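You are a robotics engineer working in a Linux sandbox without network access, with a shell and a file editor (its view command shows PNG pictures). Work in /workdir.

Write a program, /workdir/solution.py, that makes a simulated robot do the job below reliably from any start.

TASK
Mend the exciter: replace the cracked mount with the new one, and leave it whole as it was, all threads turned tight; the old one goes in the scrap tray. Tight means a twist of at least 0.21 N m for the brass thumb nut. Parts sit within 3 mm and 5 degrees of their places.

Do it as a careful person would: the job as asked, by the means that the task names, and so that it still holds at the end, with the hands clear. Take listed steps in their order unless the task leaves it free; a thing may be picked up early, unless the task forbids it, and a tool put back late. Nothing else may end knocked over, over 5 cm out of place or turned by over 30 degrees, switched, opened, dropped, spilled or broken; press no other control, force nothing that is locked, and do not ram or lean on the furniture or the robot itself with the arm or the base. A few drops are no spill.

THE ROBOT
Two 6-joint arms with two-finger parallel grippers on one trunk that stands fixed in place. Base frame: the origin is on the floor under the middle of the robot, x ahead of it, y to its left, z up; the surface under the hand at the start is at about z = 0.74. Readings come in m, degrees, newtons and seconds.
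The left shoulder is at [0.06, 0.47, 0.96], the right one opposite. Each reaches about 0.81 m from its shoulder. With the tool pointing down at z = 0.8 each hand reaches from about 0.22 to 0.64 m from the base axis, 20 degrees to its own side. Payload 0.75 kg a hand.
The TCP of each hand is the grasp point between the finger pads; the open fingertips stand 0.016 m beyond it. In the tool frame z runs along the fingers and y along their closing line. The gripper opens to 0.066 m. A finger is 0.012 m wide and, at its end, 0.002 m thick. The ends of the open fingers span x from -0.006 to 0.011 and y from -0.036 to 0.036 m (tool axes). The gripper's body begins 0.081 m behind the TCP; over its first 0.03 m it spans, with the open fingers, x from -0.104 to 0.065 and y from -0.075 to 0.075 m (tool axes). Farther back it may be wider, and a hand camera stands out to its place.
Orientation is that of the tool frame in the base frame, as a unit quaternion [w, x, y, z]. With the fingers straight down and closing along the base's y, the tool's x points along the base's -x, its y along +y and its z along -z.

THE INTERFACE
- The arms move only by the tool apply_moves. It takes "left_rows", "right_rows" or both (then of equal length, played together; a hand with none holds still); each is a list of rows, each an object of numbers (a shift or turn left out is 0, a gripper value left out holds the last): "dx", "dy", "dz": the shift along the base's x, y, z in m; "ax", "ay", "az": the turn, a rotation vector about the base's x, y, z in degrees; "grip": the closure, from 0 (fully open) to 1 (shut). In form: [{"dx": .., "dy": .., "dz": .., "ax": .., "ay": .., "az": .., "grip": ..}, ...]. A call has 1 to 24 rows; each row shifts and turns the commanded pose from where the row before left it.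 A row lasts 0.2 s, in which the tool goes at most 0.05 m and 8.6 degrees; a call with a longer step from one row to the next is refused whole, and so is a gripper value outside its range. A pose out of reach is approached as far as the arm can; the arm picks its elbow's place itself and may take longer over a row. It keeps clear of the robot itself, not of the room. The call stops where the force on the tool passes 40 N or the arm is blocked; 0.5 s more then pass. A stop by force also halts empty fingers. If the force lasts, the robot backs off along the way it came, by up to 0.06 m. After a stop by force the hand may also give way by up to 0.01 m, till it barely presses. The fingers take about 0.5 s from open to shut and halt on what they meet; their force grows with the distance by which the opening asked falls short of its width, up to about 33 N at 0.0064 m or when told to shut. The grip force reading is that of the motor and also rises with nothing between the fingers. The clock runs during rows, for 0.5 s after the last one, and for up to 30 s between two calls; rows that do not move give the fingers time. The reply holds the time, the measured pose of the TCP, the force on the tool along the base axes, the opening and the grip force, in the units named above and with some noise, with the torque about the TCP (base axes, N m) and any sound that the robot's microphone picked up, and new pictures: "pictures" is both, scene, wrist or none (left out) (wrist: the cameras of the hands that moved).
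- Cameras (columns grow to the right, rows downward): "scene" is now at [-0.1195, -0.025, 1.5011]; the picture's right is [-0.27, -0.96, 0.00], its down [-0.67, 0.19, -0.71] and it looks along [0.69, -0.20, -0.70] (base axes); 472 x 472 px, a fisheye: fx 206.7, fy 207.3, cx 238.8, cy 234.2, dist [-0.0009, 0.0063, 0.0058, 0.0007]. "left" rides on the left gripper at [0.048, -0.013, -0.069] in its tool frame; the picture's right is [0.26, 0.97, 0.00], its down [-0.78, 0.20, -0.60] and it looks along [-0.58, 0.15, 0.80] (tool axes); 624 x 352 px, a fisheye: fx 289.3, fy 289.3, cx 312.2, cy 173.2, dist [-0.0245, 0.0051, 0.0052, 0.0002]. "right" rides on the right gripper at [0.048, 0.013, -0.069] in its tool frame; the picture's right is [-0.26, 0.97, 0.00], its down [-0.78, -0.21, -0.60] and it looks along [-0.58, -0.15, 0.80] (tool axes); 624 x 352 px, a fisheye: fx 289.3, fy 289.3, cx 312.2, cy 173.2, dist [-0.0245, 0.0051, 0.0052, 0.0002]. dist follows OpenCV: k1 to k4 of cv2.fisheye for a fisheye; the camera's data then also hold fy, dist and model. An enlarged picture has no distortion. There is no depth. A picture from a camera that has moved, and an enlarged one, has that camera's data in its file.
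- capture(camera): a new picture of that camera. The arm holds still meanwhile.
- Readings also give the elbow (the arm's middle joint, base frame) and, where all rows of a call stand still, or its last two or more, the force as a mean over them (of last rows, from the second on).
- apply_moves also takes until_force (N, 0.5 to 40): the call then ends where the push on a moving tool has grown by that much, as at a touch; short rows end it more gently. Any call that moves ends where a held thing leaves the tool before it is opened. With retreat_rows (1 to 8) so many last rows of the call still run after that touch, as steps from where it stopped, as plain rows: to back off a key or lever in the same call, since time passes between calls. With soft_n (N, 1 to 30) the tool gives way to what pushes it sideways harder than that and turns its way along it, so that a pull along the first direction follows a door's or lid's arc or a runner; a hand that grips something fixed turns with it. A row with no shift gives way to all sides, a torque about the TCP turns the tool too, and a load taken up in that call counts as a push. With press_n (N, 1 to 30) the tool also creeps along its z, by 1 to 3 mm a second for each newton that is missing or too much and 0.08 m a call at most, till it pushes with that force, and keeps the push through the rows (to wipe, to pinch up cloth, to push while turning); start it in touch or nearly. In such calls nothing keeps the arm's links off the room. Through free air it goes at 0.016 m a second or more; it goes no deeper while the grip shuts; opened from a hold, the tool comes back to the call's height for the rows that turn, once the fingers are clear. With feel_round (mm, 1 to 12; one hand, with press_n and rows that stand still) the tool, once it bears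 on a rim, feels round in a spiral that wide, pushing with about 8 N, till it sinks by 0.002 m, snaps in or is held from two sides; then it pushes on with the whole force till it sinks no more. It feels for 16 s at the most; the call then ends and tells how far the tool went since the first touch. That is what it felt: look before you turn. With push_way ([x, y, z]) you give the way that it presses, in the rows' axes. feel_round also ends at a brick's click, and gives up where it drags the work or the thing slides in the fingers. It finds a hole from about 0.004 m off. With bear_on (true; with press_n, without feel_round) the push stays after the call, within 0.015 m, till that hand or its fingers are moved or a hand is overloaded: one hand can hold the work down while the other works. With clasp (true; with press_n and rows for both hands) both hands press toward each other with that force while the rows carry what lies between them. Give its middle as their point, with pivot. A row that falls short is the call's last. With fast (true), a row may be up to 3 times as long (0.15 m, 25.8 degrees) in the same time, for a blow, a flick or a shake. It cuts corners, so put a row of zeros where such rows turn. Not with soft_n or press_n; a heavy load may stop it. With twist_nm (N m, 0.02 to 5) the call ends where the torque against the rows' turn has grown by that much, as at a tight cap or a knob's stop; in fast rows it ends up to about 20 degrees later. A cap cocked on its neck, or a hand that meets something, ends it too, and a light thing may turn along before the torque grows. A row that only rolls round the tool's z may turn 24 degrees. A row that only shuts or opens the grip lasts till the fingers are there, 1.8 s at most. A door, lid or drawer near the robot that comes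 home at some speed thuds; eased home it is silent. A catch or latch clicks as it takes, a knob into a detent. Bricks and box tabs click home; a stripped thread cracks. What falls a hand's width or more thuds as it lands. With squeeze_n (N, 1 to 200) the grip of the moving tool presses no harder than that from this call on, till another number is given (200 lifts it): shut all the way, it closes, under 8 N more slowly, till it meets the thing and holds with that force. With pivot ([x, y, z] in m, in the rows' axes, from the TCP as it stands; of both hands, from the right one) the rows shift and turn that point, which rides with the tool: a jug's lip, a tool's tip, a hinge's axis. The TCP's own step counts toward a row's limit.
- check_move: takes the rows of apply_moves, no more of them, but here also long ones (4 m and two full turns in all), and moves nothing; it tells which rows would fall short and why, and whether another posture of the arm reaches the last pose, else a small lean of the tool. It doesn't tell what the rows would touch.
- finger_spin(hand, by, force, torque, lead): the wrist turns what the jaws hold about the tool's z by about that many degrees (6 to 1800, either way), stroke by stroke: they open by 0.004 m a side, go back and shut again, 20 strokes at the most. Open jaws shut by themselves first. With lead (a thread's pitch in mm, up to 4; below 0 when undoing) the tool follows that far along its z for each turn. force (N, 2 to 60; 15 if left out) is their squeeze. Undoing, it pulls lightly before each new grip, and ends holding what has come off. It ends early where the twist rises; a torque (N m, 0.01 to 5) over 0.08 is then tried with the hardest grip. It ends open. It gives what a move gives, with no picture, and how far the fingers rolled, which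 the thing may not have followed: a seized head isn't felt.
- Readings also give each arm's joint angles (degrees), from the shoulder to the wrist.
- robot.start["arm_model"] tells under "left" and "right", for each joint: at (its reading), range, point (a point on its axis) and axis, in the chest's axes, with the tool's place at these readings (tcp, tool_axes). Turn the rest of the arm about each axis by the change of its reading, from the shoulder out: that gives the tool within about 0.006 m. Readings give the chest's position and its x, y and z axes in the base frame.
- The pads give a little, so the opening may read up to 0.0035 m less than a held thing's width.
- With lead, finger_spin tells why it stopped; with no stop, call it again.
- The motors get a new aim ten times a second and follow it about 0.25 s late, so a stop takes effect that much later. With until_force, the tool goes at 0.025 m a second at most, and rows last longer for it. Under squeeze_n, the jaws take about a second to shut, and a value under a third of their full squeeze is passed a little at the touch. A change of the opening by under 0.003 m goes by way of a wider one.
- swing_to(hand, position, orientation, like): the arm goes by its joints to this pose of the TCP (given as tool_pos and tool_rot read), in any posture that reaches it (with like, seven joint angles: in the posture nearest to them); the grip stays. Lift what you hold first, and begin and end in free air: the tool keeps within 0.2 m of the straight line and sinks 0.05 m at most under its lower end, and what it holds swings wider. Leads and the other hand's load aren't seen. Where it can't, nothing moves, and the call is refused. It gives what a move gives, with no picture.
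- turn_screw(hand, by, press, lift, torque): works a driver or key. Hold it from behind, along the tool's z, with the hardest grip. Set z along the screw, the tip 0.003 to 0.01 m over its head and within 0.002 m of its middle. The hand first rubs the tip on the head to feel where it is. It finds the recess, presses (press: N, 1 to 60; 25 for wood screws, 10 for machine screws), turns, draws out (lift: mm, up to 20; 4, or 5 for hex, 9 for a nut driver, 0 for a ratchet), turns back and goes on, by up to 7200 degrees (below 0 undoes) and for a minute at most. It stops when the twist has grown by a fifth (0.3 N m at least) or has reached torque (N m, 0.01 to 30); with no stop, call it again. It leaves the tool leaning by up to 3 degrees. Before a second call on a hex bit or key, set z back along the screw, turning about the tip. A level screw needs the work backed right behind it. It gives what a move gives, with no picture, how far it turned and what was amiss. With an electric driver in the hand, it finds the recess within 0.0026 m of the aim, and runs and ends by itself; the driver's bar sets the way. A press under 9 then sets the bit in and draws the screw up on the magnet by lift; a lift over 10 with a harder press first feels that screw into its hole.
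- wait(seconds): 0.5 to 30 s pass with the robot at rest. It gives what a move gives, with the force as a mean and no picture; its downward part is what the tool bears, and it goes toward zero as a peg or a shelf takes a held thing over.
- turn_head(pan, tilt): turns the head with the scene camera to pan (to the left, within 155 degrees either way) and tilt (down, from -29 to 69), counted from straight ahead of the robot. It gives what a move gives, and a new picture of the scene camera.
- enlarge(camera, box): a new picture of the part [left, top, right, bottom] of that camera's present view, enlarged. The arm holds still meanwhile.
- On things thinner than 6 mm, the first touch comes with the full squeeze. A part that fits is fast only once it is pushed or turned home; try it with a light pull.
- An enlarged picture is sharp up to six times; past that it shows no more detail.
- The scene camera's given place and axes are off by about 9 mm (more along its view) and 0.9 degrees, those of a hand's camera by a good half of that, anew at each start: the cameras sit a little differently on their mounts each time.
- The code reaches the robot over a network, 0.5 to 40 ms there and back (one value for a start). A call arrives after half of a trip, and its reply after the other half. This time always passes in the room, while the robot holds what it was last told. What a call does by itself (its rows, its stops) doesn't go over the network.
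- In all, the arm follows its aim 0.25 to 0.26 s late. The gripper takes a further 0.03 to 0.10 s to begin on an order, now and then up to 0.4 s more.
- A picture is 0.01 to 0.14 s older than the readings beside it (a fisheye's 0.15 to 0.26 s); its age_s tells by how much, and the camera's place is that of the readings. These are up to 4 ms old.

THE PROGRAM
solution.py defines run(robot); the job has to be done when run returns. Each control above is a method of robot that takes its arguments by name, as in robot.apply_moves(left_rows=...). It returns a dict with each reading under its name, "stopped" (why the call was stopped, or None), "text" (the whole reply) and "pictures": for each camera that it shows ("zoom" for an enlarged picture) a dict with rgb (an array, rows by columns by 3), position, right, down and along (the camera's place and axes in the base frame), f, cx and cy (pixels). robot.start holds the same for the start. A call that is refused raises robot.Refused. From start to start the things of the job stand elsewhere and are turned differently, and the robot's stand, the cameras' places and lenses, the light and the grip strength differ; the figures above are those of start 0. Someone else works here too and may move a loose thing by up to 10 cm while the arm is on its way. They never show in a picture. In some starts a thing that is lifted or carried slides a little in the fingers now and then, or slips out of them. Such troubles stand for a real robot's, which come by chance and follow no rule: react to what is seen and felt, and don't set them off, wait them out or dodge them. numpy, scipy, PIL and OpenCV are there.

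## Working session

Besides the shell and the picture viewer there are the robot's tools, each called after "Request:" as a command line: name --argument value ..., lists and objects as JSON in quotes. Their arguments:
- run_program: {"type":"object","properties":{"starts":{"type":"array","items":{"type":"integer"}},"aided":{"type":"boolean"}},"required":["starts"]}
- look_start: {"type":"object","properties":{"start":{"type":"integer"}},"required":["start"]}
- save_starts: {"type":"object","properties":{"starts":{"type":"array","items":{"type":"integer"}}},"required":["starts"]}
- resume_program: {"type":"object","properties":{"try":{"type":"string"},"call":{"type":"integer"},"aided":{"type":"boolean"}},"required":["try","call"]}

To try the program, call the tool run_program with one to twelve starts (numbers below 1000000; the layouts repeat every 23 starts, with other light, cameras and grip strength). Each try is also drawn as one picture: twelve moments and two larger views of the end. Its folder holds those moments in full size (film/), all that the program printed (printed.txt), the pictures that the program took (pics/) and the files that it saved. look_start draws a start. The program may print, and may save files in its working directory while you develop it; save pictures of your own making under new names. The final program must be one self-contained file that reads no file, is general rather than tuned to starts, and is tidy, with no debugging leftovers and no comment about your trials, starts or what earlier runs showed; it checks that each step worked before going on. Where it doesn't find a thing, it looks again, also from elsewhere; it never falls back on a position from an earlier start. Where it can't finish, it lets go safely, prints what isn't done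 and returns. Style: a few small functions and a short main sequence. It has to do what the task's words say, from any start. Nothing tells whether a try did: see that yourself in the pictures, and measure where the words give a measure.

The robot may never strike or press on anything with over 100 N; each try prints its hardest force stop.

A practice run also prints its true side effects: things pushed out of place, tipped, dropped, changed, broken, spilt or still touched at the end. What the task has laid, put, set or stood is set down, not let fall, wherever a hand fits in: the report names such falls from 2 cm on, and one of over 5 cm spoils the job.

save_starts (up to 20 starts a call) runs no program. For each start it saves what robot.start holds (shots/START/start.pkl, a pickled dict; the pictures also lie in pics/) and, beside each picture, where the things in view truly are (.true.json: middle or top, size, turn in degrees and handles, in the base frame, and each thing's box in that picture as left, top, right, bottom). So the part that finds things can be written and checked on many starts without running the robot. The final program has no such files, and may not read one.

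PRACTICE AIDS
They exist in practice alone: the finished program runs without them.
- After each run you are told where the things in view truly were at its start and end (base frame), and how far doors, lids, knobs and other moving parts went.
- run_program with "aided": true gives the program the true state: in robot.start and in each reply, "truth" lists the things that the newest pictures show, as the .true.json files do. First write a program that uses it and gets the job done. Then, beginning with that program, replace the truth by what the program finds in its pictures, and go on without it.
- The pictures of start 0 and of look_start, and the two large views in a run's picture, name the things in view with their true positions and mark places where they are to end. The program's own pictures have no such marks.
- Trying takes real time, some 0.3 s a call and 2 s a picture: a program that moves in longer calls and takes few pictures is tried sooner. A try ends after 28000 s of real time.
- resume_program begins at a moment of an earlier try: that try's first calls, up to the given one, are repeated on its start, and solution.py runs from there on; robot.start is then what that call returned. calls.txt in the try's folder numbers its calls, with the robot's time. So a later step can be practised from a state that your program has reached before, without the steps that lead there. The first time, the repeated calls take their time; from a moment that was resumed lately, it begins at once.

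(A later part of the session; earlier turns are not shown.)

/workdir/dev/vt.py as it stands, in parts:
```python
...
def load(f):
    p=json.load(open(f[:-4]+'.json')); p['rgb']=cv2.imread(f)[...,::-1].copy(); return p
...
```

```bash
cd /workdir/dev; cat x3.py; cat e11.py; cat e15.py; cat dbg.py
```

```text
# kind: height of the fingertips on it, its width, squeeze
GRIPS = {"nut": (0.006, 0.03, 15), "bush": (0.006, 0.03, 15), "mount": (0.013, 0.04, 15), "platform": (0.024, 0.042, 200)}
ROOM = 0.014
FLAT = [.003, .003, .0003, .05, .05, 1]
HELD = [.002, .002, .002, 3, 3, 1]


def setup(r):
    base = inv(truebed(r.start)); hands = {s: Hand(r, s, base) for s in STUDS}
    bed = Part('bed', pose()); P = {'board': Part('board', pose()), 'bed': bed, 'platform': Part('platform', pose((0, 0, .038)), bed), 'tray': Part('tray', pose((-.025, -.245, 0)))}
    for s, y in STUDS.items():
        for k in ('mount', 'bush', 'nut'): P[s+' '+k] = Part(k, pose((0, y, SEATS[k])), bed)
    m = [t for t in r.start['truth'] if t['name'] == 'mount' and t['centre'][2] < 0.772][0]; R = turn([0, -m['tilt'], 0])
    P['new mount'] = Part('mount', pose(carry(base, m['centre'])-R @ [0, 0, .012], R))
    for h in hands.values(): note('cal', h.calibrate()); h.sync()
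    return hands, P


class Job:
    def __init__(self, hands, parts):
        self.hands, self.parts, self.bed = hands, parts, parts['bed']
        self.n = 0

    def shot(self, view, tag):
        self.n += 1; snap(f's{self.n:02}_{tag}', view, [p.thing() for p in self.parts.values()], view.hand.fingers(view.hand.frame()))

    def others(self, *parts):
        return [p for p in self.parts.values() if p not in parts]

    def look(self, hand, *unsure):
        unsure = [*unsure, *[p for p in self.parts.values() if isinstance(p.on, Hand)]]
        view = hand.look([p.thing() for p in self.others(*unsure)], [p.thing() for p in unsure])
        view.hand = hand
        return view

    def locate(self, view, part, spread):
        group = [p for p in self.parts.values() if part in (p, p.on)]
        frame, _, share = view.fit([(SHAPES[p.kind], inv(part.frame()) @ p.frame()) for p in group], part.frame(), spread,
                                   [*view.hand.fingers(view.hand.frame()), *[p.thing() for p in self.others(*group)]])
        note('  locate', part.kind, offset(frame, part.frame())*MM, '->', frame[:3, 3]*1e3, share)
        if share > 0.4:
            part.set(frame, part.on)
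        return share > 0.4

    def use(self, hand):
        """Clear the way for a hand."""
        for other in self.hands.values():
            side = np.sign(STUDS[other.side])
            rest = tool_at(carry(other.base, [0.33, 0.36 * side, 0.95]), -20 * side, 0)
            if other is not hand and norm(offset(rest, other.frame())[:3]) > 0.03:
                other.move(rest, pace=0.04)
        return hand

    def stance(self, hand, part, point, leans, headings=None):
        """The heading and lean that reach a point and keep the hand clear of other things, with their cost."""
        points, options = hand_points(GRIPS[part.kind][1] + ROOM), []
        bearing = hand.bearing(point)
        for heading in bearing + np.arange(-60, 61, 15) if headings is None else headings:
            for lean in leans:
                tool = tool_at(point, heading, lean)
                gaps = np.concatenate([p.distance(carry(tool, points)).min(1) for p in self.others(part)])
                stretch = hand.stretch(raised(tool, max(0.03, 0.11 - point[2])))
                cost = (((0.012 - gaps).clip(0) / 0.004) ** 2).sum() + (max(stretch - 0.56, 0) / 0.007) ** 2
                cost += (max(25 - hand.bend(tool), 0) / 4) ** 2
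                options.append((cost + ((heading - bearing) / 45) ** 2, heading, lean))
        return min(options)

    def travel(self, hand, goal, part=None):
        """Go to a pose over the top of everything."""
        floor = 0.11 + (0 if part is None else hand.frame()[2, 3] - part.frame()[2, 3] - 0.016) + 0.016
        for frame in (hand.frame(), goal):
            if frame[2, 3] < floor - 0.005:
                hand.move(raised(frame, floor - frame[2, 3]))
            if frame is not goal:
                hand.sync()
        hand.move(goal)

    def reach_for(self, hand, part, goal):
        """Lower the open fingers round a part; goal gives the tool's pose from the part's frame."""
        hand.grip(GRIPS[part.kind][1] + ROOM, squeeze_n=200)
        top = 0.038 if part.kind == 'platform' else 0.018
        for height in (top + 0.03, top):
            (self.travel if height > top else Hand.move)(hand, raised(goal(), height))
            view = self.look(hand, *[part] * (part.on is None))
            self.locate(view, part.on or part, FLAT if tilt_of(part.frame()) < 5 else [.003, .003, .002, 4, 4, 1])
        self.shot(view, 'over')
        hand.settle(goal(), 0.002, 1)
        hand.move(goal(), pace=0.008)
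        hand.settle(goal(), 0.0012, 0.002); st(hand, 'at')

    def take(self, hand, part, heading, lean):
        height, width, squeeze = GRIPS[part.kind]
        self.reach_for(hand, part, lambda: tool_at(carry(part.frame(), [0, 0, height]), heading, lean))
        hand.play([0, hand.order, hand.order], squeeze_n=squeeze); st(hand, 'shut')
        rise = STUD_TOP + 0.012 - part.frame()[2, 3] if part.on else 0.02
        start = hand.frame(); part.set(part.frame(), hand); hand.load = {'platform': 3}.get(part.kind, 0)
        for k in range(4):
            hand.move(raised(start, 0.015), pace=0.008, touching=True); st(hand, 'lift %.1f' % hand.load)
            short = start[2, 3] + 0.015 - hand.frame()[2, 3]
            if short < 0.006: break
            hand.load += 200 * short
        else: raise Trouble('stuck')
        hand.move(raised(start, rise), pace=0.008, touching=True); st(hand, 'lift')
        if part.kind == 'platform':
            for dz in (0.04, 0.01, 0.04, 0.01): hand.move(raised(start, rise + dz), touching=True); st(hand, 'weigh')
        view = self.look(hand); self.locate(view, part, HELD); self.shot(view, 'held'); note('  inhand', offset(inv(part.place), pose(axes=DOWN))*MM)

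    def holding(self, hand, part, place, heading):
        """The tool's pose that holds the part upright at a place."""
        axes = inv(part.place)[:3, :3]
        if part.kind == 'platform':
            return place @ inv(part.place)
        return pose(place[:3, 3], turn([0, 0, heading - heading_of(-axes[:, 0])])) @ inv(part.place)

    def put(self, hand, part, place, heading):
        self.travel(hand, raised(self.holding(hand, part, place, heading), 0.02), part)
        view = self.look(hand); self.locate(view, part, HELD)
        hand.move(raised(self.holding(hand, part, place, heading), -0.004), pace=0.006, touching=True); st(hand, 'down'); note('  part', offset(part.frame(), place)[:3]*1e3, tilt_of(part.frame()))
        frame = part.frame()
        part.set(pose([*frame[:2, 3], place[2, 3]], turn([0, 0, heading_of(frame[:3, 0])])), None)
        self.let_go(hand, part); view = self.look(hand, part); self.locate(view, part, FLAT); self.shot(view, 'put')

    def let_go(self, hand, part):
        hand.load = 0; hand.relax(); hand.grip(GRIPS[part.kind][1] + ROOM)
        hand.move(raised(hand.frame(), 0.045 if part.kind == 'platform' else 0.03), pace=0.01)

    def spots(self, part, hands):
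        """Free places on the board within reach of these hands, the best first."""
        grid = np.array([(x, y, 0.008) for x in np.arange(-0.08, 0.125, 0.01) for y in np.arange(-0.3, 0.301, 0.01)])
        options, long = [], part.kind == 'platform'
        for heading in (-90, -60, -30, 0, 30, 60, 90) if long else [0]:
            cost = 10 * norm(grid - part.frame()[:3, 3], axis=1) + abs(heading) / 30
            for along in np.linspace(-0.08, 0.08, 5) if long else [0]:
                points = grid + turn([0, 0, heading]) @ [0, along, 0]
                gaps = np.vstack([p.distance(points) for p in self.others(part, self.parts['board'])]).min(0)
                cost += ((0.06 - gaps).clip(0) / 0.015) ** 2 + 100 * ((np.abs(points[:, 1]) > 0.301) | (np.abs(points[:, 0] - 0.03) > 0.115))
            cost += ((-0.05 - grid[:, 0]).clip(0) / 0.02) ** 2
            for hand in hands:
                cost += ((hand.distance(grid) - 0.58).clip(0) / 0.02) ** 2
            options.append((cost.min(), pose(grid[cost.argmin()] * [1, 1, 0], turn([0, 0, heading]))))
        return options

    def spot(self, part, hands=None):
        options = [(cost + self.plan(part, place)[0], place) for group in ([hands] if hands else [[h] for h in self.hands.values()]) for cost, place in self.spots(part, group) if cost < 200]
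        return min(options, key=lambda option: option[0])[1]

    def plan(self, part, place):
        options = []
        for hand in self.hands.values():
            if max(hand.distance(part.frame()[:3, 3]), hand.distance(place[:3, 3])) > 0.7:
                continue
            for lean in (10, 15, 20, 25, 30):
                ends = [self.stance(hand, part, carry(frame, [0, 0, GRIPS[part.kind][0]]), [lean], [heading_of(frame[:3, 0]) - 90 * np.sign(STUDS[hand.side])] if part.kind == 'platform' else None) for frame in (part.frame(), place)]
                options.append((ends[0][0] + ends[1][0] + abs(lean - 18) / 5, hand.side, lean, ends[0][1], ends[1][1]))
        best = min(options, default=(1e9,))
        return best

    def nearer(self, part):
        return min(self.hands.values(), key=lambda hand: hand.distance(part.frame()[:3, 3]))

    def park(self, part, place=None, hands=None):
        place = self.spot(part, hands) if place is None else place
        _, side, lean, first, last = self.plan(part, place)
        note('PLAN', part.kind, place[:3, 3]*1e3, heading_of(place[:2, 0]), _, side, lean, first, last)
        hand = self.use(self.hands[side])
        self.take(hand, part, first, lean); self.put(hand, part, place, last)

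    def stand_up(self, part):
        hand, frame = self.use(self.nearer(part)), part.frame()
        lean = min(tilt_of(frame), 18)
        place = self.spots(part, [hand])[0][1]
        self.take(hand, part, heading_of(-frame[:2, 2]), lean)
        self.put(hand, part, place, self.stance(hand, part, place[:3, 3] + [0, 0, 0.013], [lean - tilt_of(frame)])[1])

    def bring(self, part, place):
        if self.plan(part, place)[0] > 25:
            self.park(part, hands=list(self.hands.values()))

    def scrap(self, part):
        place = self.parts['tray'].frame() @ pose((0, 0, .004))
        self.bring(part, place); self.park(part, place)

    def fit_on(self, part, y, rise=0.0):
        seat = SEATS[part.kind] + rise
        self.bring(part, self.bed.frame() @ pose((0, y, STUD_TOP)))
        _, side, lean, first, last = self.plan(part, self.bed.frame() @ pose((0, y, STUD_TOP)))
        hand = self.use(self.hands[side]); self.take(hand, part, first, lean)
        def goal(height):
            return self.holding(hand, part, self.bed.frame() @ pose((0, y, height)), last)
        def where(tag):
            local = inv(self.bed.frame()) @ part.frame(); st(hand, tag); note('  part', (local[:3, 3] - [0, y, STUD_TOP])*1e3, local[:2, 2]*57.3, heading_of(local[:2, 0])); return local[2, 3]
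        self.travel(hand, goal(STUD_TOP + 0.022), part)
        for height in (0.008, None):
            view = self.look(hand); self.locate(view, self.bed, FLAT); self.locate(view, part, HELD)
            if height: hand.move(goal(STUD_TOP + height))
        self.shot(view, 'aim')
        hand.settle(goal(STUD_TOP), 0.0008, 1); where('aimed')
        hand.move(goal(STUD_TOP - 0.01), pace=0.004, touching=True)
        middle = hand.order
        for radius in (0.003, 0.005, 0.007, 0.009):
            if where('try') < STUD_TOP - 0.004: break
            spokes = np.arange(12) * np.pi / 4
            hand.play([nudged(middle, radius * np.array([np.cos(a), np.sin(a), 0, 0, 0, (part.kind == 'platform') * 200 * np.sin(1.5 * a)])) for a in spokes] + [middle] * 2)
        else:
            raise Trouble('not in')
        hand.move(goal(seat - 0.004), pace=0.006, touching=True); where('seated')
        part.set(self.bed.frame() @ pose((0, y, seat)), self.bed)
        self.let_go(hand, part); view = self.look(hand, part); self.locate(view, self.bed, FLAT); self.locate(view, part, [.001, .001, .003, 1, 1, .5]); self.shot(view, 'on')
        part.place = pose((0, y, seat))

    def nut_pose(self, nut, hand):
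        point = carry(self.bed.frame(), [0, nut.place[1, 3], (SEATS['nut'] + nut.place[2, 3]) / 2 + 0.007])
        low = point * [1, 1, 0] + [0, 0, 0.07]
        lean = next(lean for lean in range(40) if hand.stretch(tool_at(low, hand.bearing(low), lean)) < 0.56 + lean / 1500)
        return tool_at(point, hand.bearing(point), lean) @ pose((0.001, 0, 0))

    def wind(self, hand, goal):
        """Roll the open fingers round to a pose."""
        if not hand.synced:
            hand.grip(0.04)
            hand.sync(); st(hand, 'synced')
        hand.play([0.04, hand.rolled(angles(inv(hand.frame()) @ goal)[2])])

    def stroke(self, hand, goal, degrees, squeeze):
        start = goal @ pose(axes=turn([0, 0, -degrees / 2]))
        self.wind(hand, start)
        hand.settle(start, 0.0025, 0.0025)
        hand.play([0, hand.rolled(degrees)], squeeze_n=squeeze); st(hand, '  stroke')

    def spin(self, hand, nut, way):
        """Run the nut along its thread till it goes no farther."""
        for k in range(12):
            last, goal = nut.place[2, 3], self.nut_pose(nut, hand)
            span = 100 if norm(goal[:2, 2]) < 0.28 else 72
            for _ in range(round(500 / span)):
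                self.stroke(hand, goal, way * span, 10)
            self.wind(hand, goal)
            view = self.look(hand, nut); self.locate(view, self.bed, FLAT); self.locate(view, nut, [.0003, .0003, .002, .3, .3, .1]); st(hand, 'spun'); self.shot(view, 'spun')
            nut.place = pose([0, np.sign(nut.place[1, 3]) * 0.078, nut.place[2, 3]])
            if (last - nut.place[2, 3]) * way < 0.0005 and (k or way > 0): break

    def undo(self, nut):
        hand = self.use(self.nearer(nut)); self.reach_for(hand, nut, lambda: self.nut_pose(nut, hand))
        self.stroke(hand, self.nut_pose(nut, hand), -40, 200)
        self.spin(hand, nut, -1)

    def tighten(self, nut):
        hand = self.use(self.nearer(nut)); self.reach_for(hand, nut, lambda: self.nut_pose(nut, hand))
        self.spin(hand, nut, 1)
        for k in range(6):
            start = self.nut_pose(nut, hand) @ pose(axes=turn([0, 0, -15]))
            self.wind(hand, start); hand.settle(start, 0.0015, 0.002); hand.grip(0, squeeze_n=200); st(hand, 'tight0')
            done = hand.play([hand.rolled(1.5 * i) for i in range(1, 21)], twist_nm=0.3); st(hand, 'tight1')
            if not done: break
        self.let_go(hand, nut)
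def run(robot):
    r = Log(robot); hands, P = setup(r); J = Job(hands, P); H = list(hands.values())
    try:
        for s in ('right', 'left'):
            J.undo(P[s+' nut']); J.park(P[s+' nut']); J.park(P[s+' bush'])
        dump('bare', H, P)
        J.park(P['platform'])
        dump('off', H, P)
        J.scrap(P['left mount'])
        dump('scrapped', H, P)
        if tilt_of(P['new mount'].frame()) > 8: J.stand_up(P['new mount'])
        J.fit_on(P['new mount'], 0.078)
        dump('mounted', H, P)
        J.fit_on(P['platform'], 0)
        dump('platform', H, P)
        for s in ('left', 'right'):
            J.fit_on(P[s+' bush'], STUDS[s]); J.fit_on(P[s+' nut'], STUDS[s], 0.0075); dump('nut'+s, H, P); J.tighten(P[s+' nut'])
        dump('done', H, P)
        J.use(None)
    except Exception as e:
        import traceback; print(traceback.format_exc()[-400:])
    finally:
        r.save()
def run(robot):
    import glob
    r = Log(robot)
    def near(f):
        H = pickle.load(open(f, 'rb'))[0]
        return sum(norm(H[s]['reading'][:3, 3] - r.start[s+'_tool_pos']) for s in H)
    f = min([f for f in glob.glob('/workdir/runs/*/*.pkl') if not f.endswith('log.pkl') and int(f.split('/')[-2][:3]) >= 20], key=near); note('RESUME', f, near(f)*1e3)
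    hands, P = undump(f, r); J = Job(hands, P); H = list(hands.values())
    def new():
        if tilt_of(P['new mount'].frame()) > 8: J.stand_up(P['new mount'])
        J.fit_on(P['new mount'], 0.078)
    steps = [('bare', None), ('off', lambda: J.park(P['platform'])), ('scrapped', lambda: J.scrap(P['left mount'])), ('mounted', new), ('platform', lambda: J.fit_on(P['platform'], 0)),
             ('bushl', lambda: J.fit_on(P['left bush'], .078)), ('nutl', lambda: J.fit_on(P['left nut'], .078, .0075)), ('tightl', lambda: J.tighten(P['left nut'])),
             ('bushr', lambda: J.fit_on(P['right bush'], -.078)), ('nutr', lambda: J.fit_on(P['right nut'], -.078, .0075)), ('tightr', lambda: J.tighten(P['right nut'])), ('done', lambda: J.use(None))]
    try:
        for name, step in steps[[n for n, _ in steps].index(os.path.basename(f)[:-4])+1:]:
            step(); dump(name, H, P)
    except Exception as e:
        import traceback; print(traceback.format_exc()[-300:])
    finally:
        r.save()


import pickle, os, time
np.set_printoptions(precision=4, suppress=True, linewidth=170)
MM = np.array([1e3, 1e3, 1e3, 1, 1, 1])
def fmt(a):
    if isinstance(a, np.ndarray): return '['+' '.join('%.1f' % x for x in a.ravel())+']'
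    return '%.2f' % a if isinstance(a, float) else str(a)
def note(*a): print(' '.join(map(fmt, a)))
class Log:
    def __init__(s, robot): s.r = robot; s.log = []; s.start = robot.start; s.Refused = robot.Refused
    def __getattr__(s, name):
        if name.startswith('__'): raise AttributeError(name)
        def f(**kw):
            out = getattr(s.r, name)(**kw)
            rec = {k: v for k, v in out.items() if k != 'pictures'}
            rec['pictures'] = {c: {a: b for a, b in p.items() if a != 'rgb'} for c, p in (out.get('pictures') or {}).items()}
            s.log.append((name, kw, rec))
            return out
        return f
    def save(s): pickle.dump(s.log, open('log.pkl', 'wb'))
def truebed(o):
    t = [t for t in o['truth'] if t['name'] == 'exciter bed'][0]
    return pose([*t['centre'][:2], 0.752], turn([0, 0, t['yaw']+90]))
def extra(o): return [l for l in o['text'].split('\n') if not l.startswith(('left', 'right', 'chest', 'head', 'clock'))]
def st(h, tag=''):
    o = h.reply; note(tag, h.side[0], 'tip', carry(h.frame(), [0.0025, 0, 0.016])*1e3, 'z', h.frame()[:2, 2]*57.3, 'F', np.array(o[h.side+'_contact_force']), 'Tz', o[h.side+'_ft_torque'][2], 'gap', h.gap*1e3, o[h.side+'_gripper_force'], 'q6 %.0f t %.1f' % (h.joints[5], o['clock']), extra(o) or '')
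def snap(name, v, things, screens=(), k=1.25):
    im = cv2.resize(v.rgb[..., ::-1], None, fx=k, fy=k, interpolation=cv2.INTER_CUBIC)
    if things:
        P, _ = v.contour(things, screens, spacing=4.0)
        for u in v.project(carry(inv(v.pose), P)): cv2.circle(im, tuple(int(x) for x in ((u+.5)*k-.5)*16), 12, (0, 0, 255), -1, cv2.LINE_AA, 4)
    cv2.imwrite(f'{name}.png', im)
def tr(o, name, base):
    return [(carry(base, t['centre'])*1e3).round(0).astype(int).tolist()+[int(t['yaw']), t['tilt']] for t in o.get('truth', []) if t['name'] == name and 'centre' in t]
def dump(name, hands, parts):
    idx = lambda on: None if on is None else ('hand', on.side) if isinstance(on, Hand) else ('part', [k for k in parts if parts[k] is on][0])
    pickle.dump(({h.side: {k: v for k, v in h.__dict__.items() if k not in ('robot', 'reply')} for h in hands}, {k: (p.kind, p.place, idx(p.on)) for k, p in parts.items()}), open(name+'.pkl', 'wb'))
    note('CHECKPOINT', name, 'calls', len(hands[0].robot.log), 't', max(h.reply['clock'] for h in hands))
def undump(f, r):
    H, P = pickle.load(open(f, 'rb')); hands = {}
    for s, d in H.items():
        h = hands[s] = Hand.__new__(Hand); h.load = 0; h.__dict__.update(d); h.robot = r; h.read(r.start)
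    parts = {k: Part(kind, place) for k, (kind, place, on) in P.items()}
    for k, (_, _, on) in P.items(): parts[k].on = None if on is None else (hands if on[0] == 'hand' else parts)[on[1]]
    return hands, parts
TRACE = []
_out = open('notes.txt', 'w', buffering=1)
def note(*a): _out.write(' '.join(map(fmt, a))+'\n')
```

```bash
cd /workdir/runs/022_start11; ls; ls film pics | head -80; cut -c1-230 notes.txt | head -75
```

```text
bushl.pkl
bushr.pkl
calls.txt
done.pkl
film
film.png
log.pkl
mounted.pkl
notes.txt
nutl.pkl
nutr.pkl
off.pkl
pics
platform.pkl
printed.txt
s01_over.png
s02_held.png
s03_put.png
s04_over.png
s05_held.png
s06_put.png
s07_over.png
s08_held.png
s09_put.png
s10_over.png
s11_held.png
s12_aim.png
s13_on.png
s14_over.png
s15_held.png
s16_aim.png
s17_on.png
s18_over.png
s19_held.png
s20_aim.png
s21_on.png
s22_over.png
s23_held.png
s24_aim.png
s25_on.png
s26_over.png
s27_spun.png
s28_over.png
s29_held.png
s30_aim.png
s31_on.png
s32_over.png
s33_held.png
s34_aim.png
s35_on.png
s36_over.png
s37_spun.png
scrapped.pkl
solution.py
tightl.pkl
tightr.pkl
film:
00_0s.png
01_34s.png
02_83s.png
03_123s.png
04_176s.png
05_249s.png
06_382s.png
07_527s.png
08_650s.png
09_761s.png
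10_943s.png
11_1086s.png

pics:
268_left.json
268_left.png
273_left.json
273_left.png
275_left.json
275_left.png
287_left.json
287_left.png
292_left.json
292_left.png
298_left.json
298_left.png
303_left.json
303_left.png
305_left.json
305_left.png
310_left.json
310_left.png
316_left.json
316_left.png
321_left.json
321_left.png
328_right.json
328_right.png
330_right.json
330_right.png
336_right.json
336_right.png
341_right.json
341_right.png
347_right.json
347_right.png
353_left.json
353_left.png
355_left.json
355_left.png
360_left.json
360_left.png
366_left.json
366_left.png
368_left.json
368_left.png
377_left.json
377_left.png
384_left.json
384_left.png
386_left.json
386_left.png
395_left.json
395_left.png
400_left.json
400_left.png
403_left.json
403_left.png
410_left.json
410_left.png
416_left.json
416_left.png
418_left.json
418_left.png
428_left.json
428_left.png
433_left.json
433_left.png
435_left.json
RESUME /workdir/runs/020_start11/bare.pkl 5.72
PLAN platform [100.0 230.0 0.0] 30.00 4.48 left 30 -90.38 -60.00
   mv l - short [0.0 -0.1 0.1 0.2 -0.2 -0.2] ways [-1.0 -1.0] dq [-5.2 -5.4] q3 62 sag [-1.7 -0.3 -0.1] fr [1.4 0.4 0.2] miss [-0.2 -0.7 -0.0 -0.2 -0.0 -0.2]
   mv l - short [0.0 0.1 -0.4 0.3 0.4 -0.1] ways [1.0 -1.0] dq [8.7 -15.6] q3 46 sag [-1.7 -0.4 -0.1] fr [1.4 0.4 0.2] miss [-0.7 -1.0 2.0 -0.3 0.2 -0.2]
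look left [0.4 -0.0 -0.6 1.1 0.4 0.4] 0.68
  locate bed [0.0 -0.0 -0.0 -0.0 -0.0 0.1] -> [-0.6 0.3 -0.1] 0.81
   mv l S short [0.0 -0.1 0.6 0.2 -0.6 0.1] ways [0.0 1.0] dq [0.1 5.1] q3 52 sag [-1.7 -0.3 -0.2] fr [1.4 0.5 0.3] miss [-0.6 -0.2 -1.3 0.2 0.6 0.0]
look left [0.8 0.5 -0.4 0.0 0.5 0.4] 0.64
  locate bed [0.0 0.2 0.1 -0.0 -0.0 0.0] -> [-0.6 0.5 0.1] 0.76
   settle 0 [-1.1 -0.5 -38.5 0.1 0.4 -0.4]
   mv l - short [0.0 -0.2 -0.4 -0.3 0.1 0.4] ways [1.0 1.0] dq [3.0 2.5] q3 54 sag [-1.7 -0.4 -0.2] fr [1.4 0.4 0.3] miss [1.5 -0.7 3.6 -0.1 -0.3 0.2]
   settle 2 [-0.9 0.4 0.7 0.2 0.2 0.0]
at l tip [0.2 0.4 61.2] z [0.0 -28.8] F [0.8 0.2 -0.7] Tz 0.06 gap 56.00 0.00 q6 -66 t 447.3 
shut l tip [-0.2 0.3 61.4] z [-0.1 -28.8] F [4.1 -4.1 0.2] Tz 0.05 gap 41.10 33.20 q6 -66 t 448.6 
   mv l - short [-0.0 -1.0 1.1 0.2 -0.6 -0.4] ways [-1.0 -1.0] dq [-0.1 -2.0] q3 53 sag [-1.7 -0.4 -0.2] fr [1.4 0.4 0.3] miss [-0.7 0.5 5.0 -0.4 -0.5 -0.0]
lift 3.0 l tip [0.4 -0.2 71.3] z [-0.5 -28.5] F [3.9 -3.7 -14.1] Tz 0.24 gap 41.10 33.10 q6 -65 t 450.5 
STOPPED stopped in row 10 (left hand): the arm was blocked; the commanded pose is now the measured one
   mv l - short [-0.1 -3.0 0.7 0.5 0.2 -0.2] ways [-1.0 -1.0] dq [-0.2 -2.8] q3 50 sag [-1.7 -0.4 -0.2] fr [1.4 0.4 0.3] miss [0.5 -0.8 28.9 -1.7 -1.5 -0.1]
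lift l tip [-1.2 1.5 85.2] z [-1.4 -27.3] F [8.6 -7.0 -0.9] Tz -0.05 gap 41.10 33.00 q6 -62 t 453.3 ['stops so far: 1', 'stopped in row 10 (left hand): the arm was blocked; the commanded pose is now the measured one']
STOPPED stopped in row 6 (left hand): the arm was blocked; the commanded pose is now the measured one
   mv l - short [0.0 -4.0 0.9 0.3 1.1 0.4] ways [-1.0 -1.0] dq [-0.2 -5.6] q3 44 sag [-1.7 -0.4 -0.2] fr [1.4 0.4 0.3] miss [-3.9 0.9 37.4 -1.5 -1.3 -0.2]
weigh l tip [3.4 -0.2 116.7] z [-1.2 -27.5] F [6.4 -4.7 -1.0] Tz -0.06 gap 41.10 32.50 q6 -60 t 455.0 ['stops so far: 2', 'stopped in row 6 (left hand): the arm was blocked; the commanded pose is now the measured one']
STOPPED stopped in row 4 (left hand): the force on the tool passed its limit at 40 N (the readings are from after the stop); the commanded pose is now the measured one
   mv l - short [0.0 -3.3 4.0 1.1 -2.0 -1.1] ways [-1.0 1.0] dq [0.0 1.1] q3 48 sag [-1.7 -0.4 -0.2] fr [1.4 0.4 0.3] miss [-4.8 1.1 13.7 -1.4 -0.7 0.0]
weigh l tip [4.4 -0.5 110.4] z [-0.8 -27.6] F [-3.7 2.8 -3.4] Tz -0.01 gap 41.10 33.00 q6 -61 t 456.6 ['stops so far: 3, the hardest at 40 N', 'stopped in row 4 (left hand): the force on the tool passed its limit at 40 N (the read
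STOPPED stopped in row 5 (left hand): the arm was blocked; the commanded pose is now the measured one
   mv l - short [0.0 -3.9 0.7 0.3 1.2 0.3] ways [-1.0 -1.0] dq [-0.2 -0.9] q3 44 sag [-1.7 -0.4 -0.2] fr [1.4 0.4 0.3] miss [-3.5 0.8 37.3 -1.5 -1.4 -0.2]
weigh l tip [2.9 -0.1 116.8] z [-1.2 -27.5] F [5.4 -4.3 -0.7] Tz -0.09 gap 41.10 33.00 q6 -60 t 458.0 ['stops so far: 4, the hardest at 40 N', 'stopped in row 5 (left hand): the arm was blocked; the commanded pose is now the measu
STOPPED stopped in row 4 (left hand): the force on the tool passed its limit at 40 N (the readings are from after the stop); the commanded pose is now the measured one
   mv l - short [0.0 -3.3 3.4 1.1 -1.6 -1.1] ways [-1.0 1.0] dq [0.2 1.6] q3 48 sag [-1.7 -0.4 -0.2] fr [1.4 0.4 0.3] miss [-4.2 0.1 17.3 -1.6 -0.9 -0.1]
weigh l tip [3.8 0.5 106.8] z [-0.9 -27.4] F [-0.2 -1.3 -2.3] Tz 0.01 gap 41.10 33.00 q6 -61 t 459.5 ['stops so far: 5, the hardest at 40 N', 'stopped in row 4 (left hand): the force on the tool passed its limit at 40 N (the readi
look left [-1.8 0.2 -0.4 0.3 -0.6 0.1] 0.83
  locate platform [0.3 -1.4 0.8 -1.7 0.8 -0.3] -> [1.7 1.2 79.7] 0.72
  inhand [-0.3 5.9 37.8 -21.7 -22.9 -87.9]
   mv l S short [0.1 0.4 0.8 -0.1 0.4 -0.1] ways [0.0 -1.0] dq [-0.4 -6.7] q3 40 sag [-1.7 -0.2 -0.1] fr [1.4 0.4 0.3] miss [-3.6 2.1 -9.2 0.5 0.5 -0.0]
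STOPPED stopped in row 3 (left hand): the force on the tool passed its limit at 40 N (the readings are from after the stop); the commanded pose is now the measured one
   mv l - short [-20.6 -16.2 26.2 -0.1 -15.3 1.7] ways [-1.0 1.0] dq [-0.4 6.3] q3 71 sag [-1.7 -0.2 -0.1] fr [1.4 0.4 0.3] miss [83.2 207.2 20.9 -0.8 -3.4 28.2]
STOPPED stopped in row 4 (left hand): the force on the tool passed its limit at 40 N (the readings are from after the stop); the commanded pose is now the measured one
   mv l - short [-19.7 -8.4 27.2 4.2 -23.0 -5.0] ways [1.0 1.0] dq [-0.6 4.2] q3 77 sag [-1.7 -0.2 -0.1] fr [1.4 0.4 0.3] miss [78.9 197.5 -53.4 -0.6 -3.6 26.3]
look left [0.7 -0.4 -0.3 -0.1 -0.2 -0.2] 0.58
  locate platform [1.4 1.8 4.4 8.5 -1.7 0.0] -> [17.8 33.7 78.8] 0.29
STOPPED stopped in row 5 (left hand): the force on the tool passed its limit at 40 N (the readings are from after the stop); the commanded pose is now the measured one
   mv l - short [-18.8 -6.0 26.9 6.0 -24.4 -6.9] ways [1.0 1.0] dq [0.2 0.9] q3 77 sag [-1.7 -0.2 -0.1] fr [1.4 0.4 0.3] miss [71.5 190.1 -71.9 -0.7 -3.2 25.3]
down l tip [25.1 39.9 90.3] z [0.3 -25.9] F [-15.3 10.1 -5.4] Tz 0.07 gap 41.10 32.90 q6 -60 t 468.8 ['stops so far: 8, the hardest at 40 N', 'stopped in row 5 (left hand): the force on the tool passed its limit at 40 N (the readi
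  part [-75.9 -190.0 67.8] 3.31
   mv l - short [-0.1 0.3 3.2 0.3 -1.2 -0.9] ways [-1.0 -1.0] dq [-1.8 -8.8] q3 44 sag [-1.7 0.1 -0.3] fr [1.3 0.3 0.2] miss [-5.1 3.5 -21.0 1.1 1.7 -0.3]
look left [-0.4 -1.4 1.0 -0.0 -0.1 -0.3] 0.71
  locate platform [-3.2 -0.2 -0.0 0.0 -0.0 -0.4] -> [20.9 39.8 -0.0] 0.52
CHECKPOINT off calls 28 t 473.70
PLAN mount [-80.0 -10.0 0.0] 0.00 0.94 left 20 -40.89 -22.63
   mv l - short [0.0 0.1 -0.4 -0.0 0.4 0.4] ways [-1.0 1.0] dq [-13.7 33.2] q3 73 sag [-1.6 0.0 -0.2] fr [1.3 0.2 0.2] miss [0.2 -0.4 1.0 -0.0 0.2 0.3]
   mv l - short [-0.0 -0.0 -0.2 -0.2 0.1 0.3] ways [1.0 1.0] dq [2.7 2.3] q3 76 sag [-1.6 -0.0 -0.2] fr [1.3 0.2 0.2] miss [0.8 0.0 1.1 -0.0 -0.1 0.2]
look left [-1.9 1.3 0.0 0.3 0.0 0.5] 0.51
  locate bed [0.6 -0.0 -0.0 0.0 -0.0 0.2] -> [0.1 0.4 0.1] 0.65
   mv l - short [0.0 -0.1 -0.2 -0.0 0.2 0.0] ways [1.0 1.0] dq [3.1 0.7] q3 77 sag [-1.7 -0.1 -0.1] fr [1.3 0.2 0.2] miss [0.6 -0.5 1.7 -0.1 -0.1 0.0]
look left [0.6 0.6 -0.2 0.5 0.8 -0.3] 0.46
  locate bed [-0.1 -0.0 -0.1 0.0 -0.0 -0.0] -> [-0.0 0.4 -0.0] 0.68
   settle 0 [0.1 -1.3 -15.8 -0.4 -0.5 0.1]
   mv l - short [0.0 -0.1 0.0 -0.1 -0.0 0.3] ways [1.0 1.0] dq [1.5 0.9] q3 78 sag [-1.7 -0.1 -0.1] fr [1.3 0.3 0.2] miss [0.2 0.0 0.7 -0.0 -0.0 0.2]
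   settle 0 [0.2 0.0 0.7 -0.0 -0.0 0.2]
at l tip [-0.5 78.7 26.1] z [14.7 -12.8] F [2.9 -1.5 4.1] Tz 0.02 gap 54.20 0.10 q6 -4 t 488.4 ['stops so far: 8, the hardest at 40 N']
shut l tip [-0.7 78.8 25.3] z [14.9 -12.8] F [2.1 -0.7 7.5] Tz -0.06 gap 39.10 12.80 q6 -3 t 490.3 ['stops so far: 8, the hardest at 40 N']
   mv l - short [-0.1 -0.2 -0.2 0.1 0.1 -0.0] ways [-1.0 -1.0] dq [-1.3 -0.2] q3 78 sag [-1.7 -0.1 -0.1] fr [1.3 0.3 0.2] miss [1.5 -0.8 3.6 -0.3 -0.3 0.0]
lift 0.0 l tip [-2.3 79.6 36.7] z [14.6 -12.6] F [2.0 -1.9 -7.3] Tz 0.00 gap 39.10 12.30 q6 -3 t 492.0 ['stops so far: 8, the hardest at 40 N']
   mv l - short [-0.1 -0.2 -0.3 0.1 -0.1 0.0] ways [-1.0 -1.0] dq [-5.3 -3.3] q3 74 sag [-1.7 -0.1 -0.1] fr [1.3 0.3 0.2] miss [1.9 -1.2 3.8 -0.5 -0.4 0.1]
lift l tip [-2.7 80.0 98.4] z [14.5 -12.4] F [-0.9 -0.4 -6.7] Tz 0.03 gap 39.10 13.10 q6 -3 t 495.2 ['stops so far: 8, the hardest at 40 N']
look left [0.9 -2.0 1.0 -0.3 -0.0 0.1] 0.59
  locate mount [0.7 -0.5 0.2 -0.2 -1.0 0.0] -> [-0.3 77.3 88.7] 0.85
  inhand [-3.3 2.8 27.1 -7.4 -18.0 -40.0]
   mv l - short [0.0 -0.2 -0.6 0.0 0.3 0.0] ways [-1.0 -1.0] dq [-1.3 -1.2] q3 73 sag [-1.7 -0.2 -0.1] fr [1.3 0.3 0.2] miss [1.2 -1.3 4.6 -0.3 -0.3 0.0]
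   mv l - short [0.0 -0.0 -0.3 -0.0 -0.0 0.3] ways [1.0 -1.0] dq [3.5 -6.9] q3 66 sag [-1.7 -0.3 -0.1] fr [1.3 0.3 0.2] miss [0.7 -1.3 2.2 -0.4 -0.2 0.3]
   mv l - short [-0.0 -0.1 0.2 -0.2 -0.2 0.2] ways [1.0 1.0] dq [7.0 5.0] q3 71 sag [-1.8 -0.2 -0.1] fr [1.3 0.4 0.2] miss [0.3 0.6 0.2 -0.0 -0.2 0.1]
look left [2.3 0.8 -2.1 0.3 0.6 -0.2] 0.60
  locate mount [-0.0 -0.0 -0.1 -0.1 0.1 0.0] -> [-78.6 -9.7 17.2] 0.89
   mv l - short [0.0 0.4 0.1 0.1 -0.3 -0.1] ways [1.0 1.0] dq [1.5 1.1] q3 72 sag [-1.8 -0.2 -0.1] fr [1.3 0.4 0.2] miss [-1.1 0.2 -4.0 0.1 0.2 -0.1]
```

```bash
cd /workdir/dev; cat t10.py; cat vt.py | head -40; cat mont.py; python -c "
import pickle
L=pickle.load(open('../runs/022_start11/log.pkl','rb'))
for i,(n,kw,o) in enumerate(L[8:24],8):
    rows=kw.get('left_rows') or []
    print(i,n,len(rows),[round(sum(r.get(k,0) for r in rows),4) for k in ('dx','dy','dz','ax','ay','az')],o['left_tool_pos'],o['left_joint angles'],o['left_contact_force'],o['left_ft_torque'],o['clock'])
print(L[13][2]['text'])
"
```

```text
from vt import *
exec(open('p4_hand.py').read())
import sys
class R: pass
def table(run,start,side):
    r=R(); r.start=pickle.load(open(f'../shots/{start}/start.pkl','rb')); h=Hand(r,side,np.eye(4)); order=h.reading.copy(); out=[]
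    for name,kw,o in pickle.load(open(run+'/log.pkl','rb')):
        if side+'_tool_pos' not in o: continue
        tot=np.zeros(6)
        if name=='swing_to' and kw['hand']==side: order=pose(kw['position'],q2R(kw['orientation']))
        for row in kw.get(side+'_rows',[]):
            s=np.array([row.get(k,0) for k in ('dx','dy','dz','ax','ay','az')],float); order=nudged(order,s); tot+=s
        h.read(o); J=h.chain(h.joints)[1]
        W=np.r_[o[side+'_contact_force'],o[side+'_ft_torque']]; tau=-(np.degrees(J[:3]).T@W[:3]+J[3:].T@W[3:])
        try: aim=h.solve(order,h.joints)
        except Exception: continue
        out.append((name,tot,h.joints,aim,tau,o['clock']))
    return out
if __name__=='__main__':
    T=table('../runs/018_start0',0,'right')
    S=[t for t in T if t[0]=='swing_to']; K=[]
    for j in range(6):
        A=np.array([[t[3][j]-t[2][j],1] for t in S]); b=np.array([t[4][j] for t in S]); k=np.linalg.lstsq(A,b,rcond=None)[0]; K.append(k); print(j,k,np.std(A@k-b),np.std(b))
    for t in T[:100]:
        print(t[0][:5],'%5.1f'%(norm(t[1]*[1e3,1e3,1e3,1,1,1])),' '.join('%6.2f'%x for x in t[2][[1,2,4]]),'| lag',' '.join('%5.2f'%x for x in (t[3]-t[2])[[0,1,2,4]]),'| tau',' '.join('%5.2f'%x for x in t[4]))
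# offline helpers
import json, glob, pickle, time, os
for f in ('p1_geom.py','p2_view.py','p3_parts.py'): exec(open('/workdir/dev/'+f).read())
np.set_printoptions(precision=4, suppress=True, linewidth=170)
def load(f):
    p=json.load(open(f[:-4]+'.json')); p['rgb']=cv2.imread(f)[...,::-1].copy(); return p
def draw(v, things, screens=(), k=2, col=(0,0,255), im=None):
    if im is None: im=cv2.resize(v.rgb[...,::-1],None,fx=k,fy=k,interpolation=cv2.INTER_CUBIC)
    P,_=v.contour(things,screens,spacing=2.0)
    for u in v.project(carry(inv(v.pose),P)): cv2.circle(im,tuple(int(x) for x in ((u+.5)*k-.5)*16),12,col,-1,cv2.LINE_AA,4)
    return im
def grid(ims,cols,f='/workdir/dev/m.png',w=None):
    if w: ims=[cv2.resize(i,(w,int(i.shape[0]*w/i.shape[1])),interpolation=cv2.INTER_AREA) for i in ims]
    H=max(i.shape[0] for i in ims);W=max(i.shape[1] for i in ims)
    out=np.zeros((H*-(-len(ims)//cols),W*cols,3),np.uint8)
    for n,i in enumerate(ims): out[n//cols*H:n//cols*H+i.shape[0],n%cols*W:n%cols*W+i.shape[1]]=i
    cv2.imwrite(f,out)
def q2R(q): return Rotation.from_quat([q[1],q[2],q[3],q[0]]).as_matrix()
def toolpose(o,h): return pose(o[h+'_tool_pos'], q2R(o[h+'_tool_rot']))
def piclog(run):
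    """[(file, camera, last readings)] for pictures of a run"""
    log=pickle.load(open(run+'/log.pkl','rb')); files=sorted(f for f in glob.glob(run+'/pics/*.png') if not os.path.basename(f).startswith('000')); out=[]; last=None; i=0
    for name,kw,o in log:
        if 'left_tool_pos' in o: last=o
        for c in sorted(o['pictures']):
            out.append((files[i],kw.get('camera',c),last)); i+=1
    assert i==len(files)
    return out
from scipy.spatial import cKDTree
def refine(build, g, sg, items, iters=3, reach=2, verbose=True, refit=True):
    """items: dicts with view, frame, guess, spread, screens, arg. build(g,arg)->things. shared geometry g with prior sd sg"""
    g=np.array(g,float); g0=g.copy(); sg=np.array(sg,float)
    for it in range(iters):
        H=np.diag(1/sg**2); b=(g0-g)/sg**2; rs=[]; back={}
        built={}
        def B(j,arg):
            if (j,arg) not in built: built[j,arg]=build(g+(np.eye(len(g))[j]*1e-4 if j>=0 else 0),arg)
            return built[j,arg]
        for I in items:
            v=I['view']; W=lambda j:[(s,I['frame']@p) for s,p in B(j,I.get('arg'))]
import sys,cv2,numpy as np
# usage: mont.py cols width files...
cols,w=int(sys.argv[1]),int(sys.argv[2]); ims=[]
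for f in sys.argv[3:]:
    im=cv2.imread(f); im=cv2.resize(im,(w,int(im.shape[0]*w/im.shape[1])),interpolation=cv2.INTER_CUBIC if w>im.shape[1] else cv2.INTER_AREA)
    cv2.putText(im,f.split('/')[-1][:-4],(4,14),0,0.45,(0,255,255),1); ims.append(im)
rows=[]
for i in range(0,len(ims),cols):
    r=ims[i:i+cols]; h=max(x.shape[0] for x in r); R=np.zeros((h,w*cols,3),np.uint8)
    for j,x in enumerate(r): R[:x.shape[0],j*w:(j+1)*w]=x
    rows.append(R)
cv2.imwrite('/workdir/dev/m.png',np.vstack(rows))
8 apply_moves 2 [0.0044, -0.0028, 0.0214, -0.8678, -1.3511, -0.0792] [0.501, 0.0181, 0.8354] [38.2, 53.5, 0.0, 52.9, 29.5, 57.5, -65.5] [-4.4, 2.9, -0.6] [0.05, 0.05, -0.02] 446.3
9 apply_moves 2 [-0.0021, 0.0007, -0.0058, -0.1002, 0.2982, -0.0225] [0.5004, 0.0181, 0.8313] [38.2, 53.5, 0.0, 53.8, 30.0, 56.5, -66.4] [0.8, 0.2, -0.7] [-0.06, -0.19, 0.06] 447.3
10 apply_moves 3 [0.0, 0.0, 0.0, 0.0, 0.0, 0.0] [0.5, 0.0179, 0.8315] [38.2, 53.4, 0.0, 53.8, 30.1, 56.5, -66.5] [4.1, -4.1, 0.2] [0.04, -0.1, 0.05] 448.6
11 apply_moves 7 [0.0075, -0.0052, 0.0561, -2.3931, -3.3574, 0.0647] [0.5007, 0.0171, 0.8415] [38.2, 53.3, 0.0, 51.9, 29.3, 58.9, -65.0] [3.9, -3.7, -14.1] [-0.18, -0.1, 0.24] 450.5
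12 apply_moves 10 [-0.0027, 0.0015, 0.0382, -0.0802, 0.0109, -0.1632] [0.4993, 0.018, 0.8554] [38.2, 53.2, 0.0, 49.1, 27.9, 62.9, -62.4] [8.6, -7.0, -0.9] [-0.04, 0.15, -0.05] 453.3
13 apply_moves 11 [0.0054, -0.0045, 0.1297, -5.4481, -6.2403, -0.1394] [0.5038, 0.0157, 0.887] [38.1, 53.0, 0.0, 43.3, 26.8, 68.1, -59.7] [6.4, -4.7, -1.0] [0.09, 0.23, -0.06] 455.0
14 apply_moves 6 [0.0022, -0.0034, 0.0633, -5.2036, -5.8245, 0.1348] [0.5047, 0.0156, 0.8807] [38.1, 53.1, 0.0, 44.6, 26.8, 66.5, -60.8] [-3.7, 2.8, -3.4] [0.0, 0.04, -0.01] 456.6
15 apply_moves 10 [-0.0003, -0.0025, 0.1046, -5.2933, -5.3534, 0.1553] [0.5034, 0.0158, 0.8871] [38.1, 53.0, 0.0, 43.4, 26.8, 68.0, -59.7] [5.4, -4.3, -0.7] [0.1, 0.26, -0.09] 458.0
16 apply_moves 6 [0.0026, -0.0035, 0.0632, -5.219, -5.8507, 0.056] [0.5041, 0.0166, 0.8771] [38.1, 53.0, 0.0, 45.2, 26.9, 66.1, -60.7] [-0.2, -1.3, -2.3] [0.02, 0.09, 0.01] 459.5
17 apply_moves 1 [0, 0, 0, 0, 0, 0] [0.5029, 0.0178, 0.8725] [38.1, 53.0, 0.0, 46.2, 27.2, 65.5, -61.0] [17.0, -12.6, 2.6] [0.25, 0.26, -0.19] 460.3
18 apply_moves 9 [0.0045, -0.0029, 0.07, -2.3976, -2.541, -0.2896] [0.5066, 0.015, 0.9121] [37.9, 52.7, 0.0, 39.4, 26.5, 71.5, -58.3] [1.8, -2.4, -11.0] [-0.18, -0.16, 0.12] 463.2
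19 swing_to 0 [0, 0, 0, 0, 0, 0] [0.5074, 0.0155, 0.9144] [37.9, 52.6, 0.0, 38.9, 26.1, 71.8, -58.3] [-9.5, 6.4, -9.6] [-0.2, -0.13, 0.12] 463.9
20 apply_moves 17 [0.098, 0.2359, -0.0018, 0.0307, -1.6771, 31.5178] [0.514, 0.0381, 0.8818] [36.1, 52.3, 0.0, 45.2, 25.8, 68.6, -59.1] [-14.2, 12.8, -7.4] [-0.04, -0.14, 0.09] 465.0
21 apply_moves 17 [0.0951, 0.2109, -0.0483, -3.0323, -4.8375, 29.4129] [0.5185, 0.0482, 0.8662] [35.2, 51.7, 0.0, 49.3, 26.4, 65.4, -59.7] [-15.4, 11.4, -5.5] [-0.11, -0.16, 0.11] 466.2
22 apply_moves 1 [0, 0, 0, 0, 0, 0] [0.5179, 0.0477, 0.8673] [35.2, 51.7, 0.0, 49.1, 26.4, 65.5, -59.7] [-15.6, 11.1, -5.4] [-0.22, -0.17, 0.13] 466.9
23 apply_moves 24 [0.0612, 0.1164, 0.0026, -3.4491, -6.1787, 16.614] [0.5253, 0.0558, 0.8606] [34.3, 51.7, 0.0, 50.4, 26.3, 63.9, -60.1] [-15.3, 10.1, -5.4] [-0.17, -0.17, 0.07] 468.8
clock: 455.0
left_tool_pos: [0.5038, 0.0157, 0.887]
left_tool_rot: [0.172, 0.689, 0.676, -0.196]
left_contact_force: [6.4, -4.7, -1.0]
left_ft_torque: [0.09, 0.23, -0.06]
left_finger_gap: 0.0411
left_gripper_force: 32.5
left_joint angles: [38.1, 53.0, 0.0, 43.3, 26.8, 68.1, -59.7]
left_elbow: [0.2767, 0.3, 1.095]
right_tool_pos: [0.3331, -0.363, 0.9685]
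right_tool_rot: [-0.001, -0.168, 0.985, -0.021]
right_contact_force: [0.6, 0.2, 0.5]
right_ft_torque: [-0.04, 0.03, -0.01]
right_finger_gap: 0.0443
right_gripper_force: 0.0
right_joint angles: [23.0, -9.0, 0.0, 118.0, -2.5, 71.8, 4.3]
right_elbow: [0.0724, -0.4618, 1.2662]
left joints allow a turn about the tool's z of: [110.0, -230.0]
chest position: [-0.0, -0.0, 0.96]
chest axes: [[1.0, 0.0, -0.0001], [0.0, 1.0, 0.0], [0.0001, 0.0, 1.0]]
head pan, tilt: [-9.9, 35.7]
stops so far: 2
stopped in row 6 (left hand): the arm was blocked; the commanded pose is now the measured one
```

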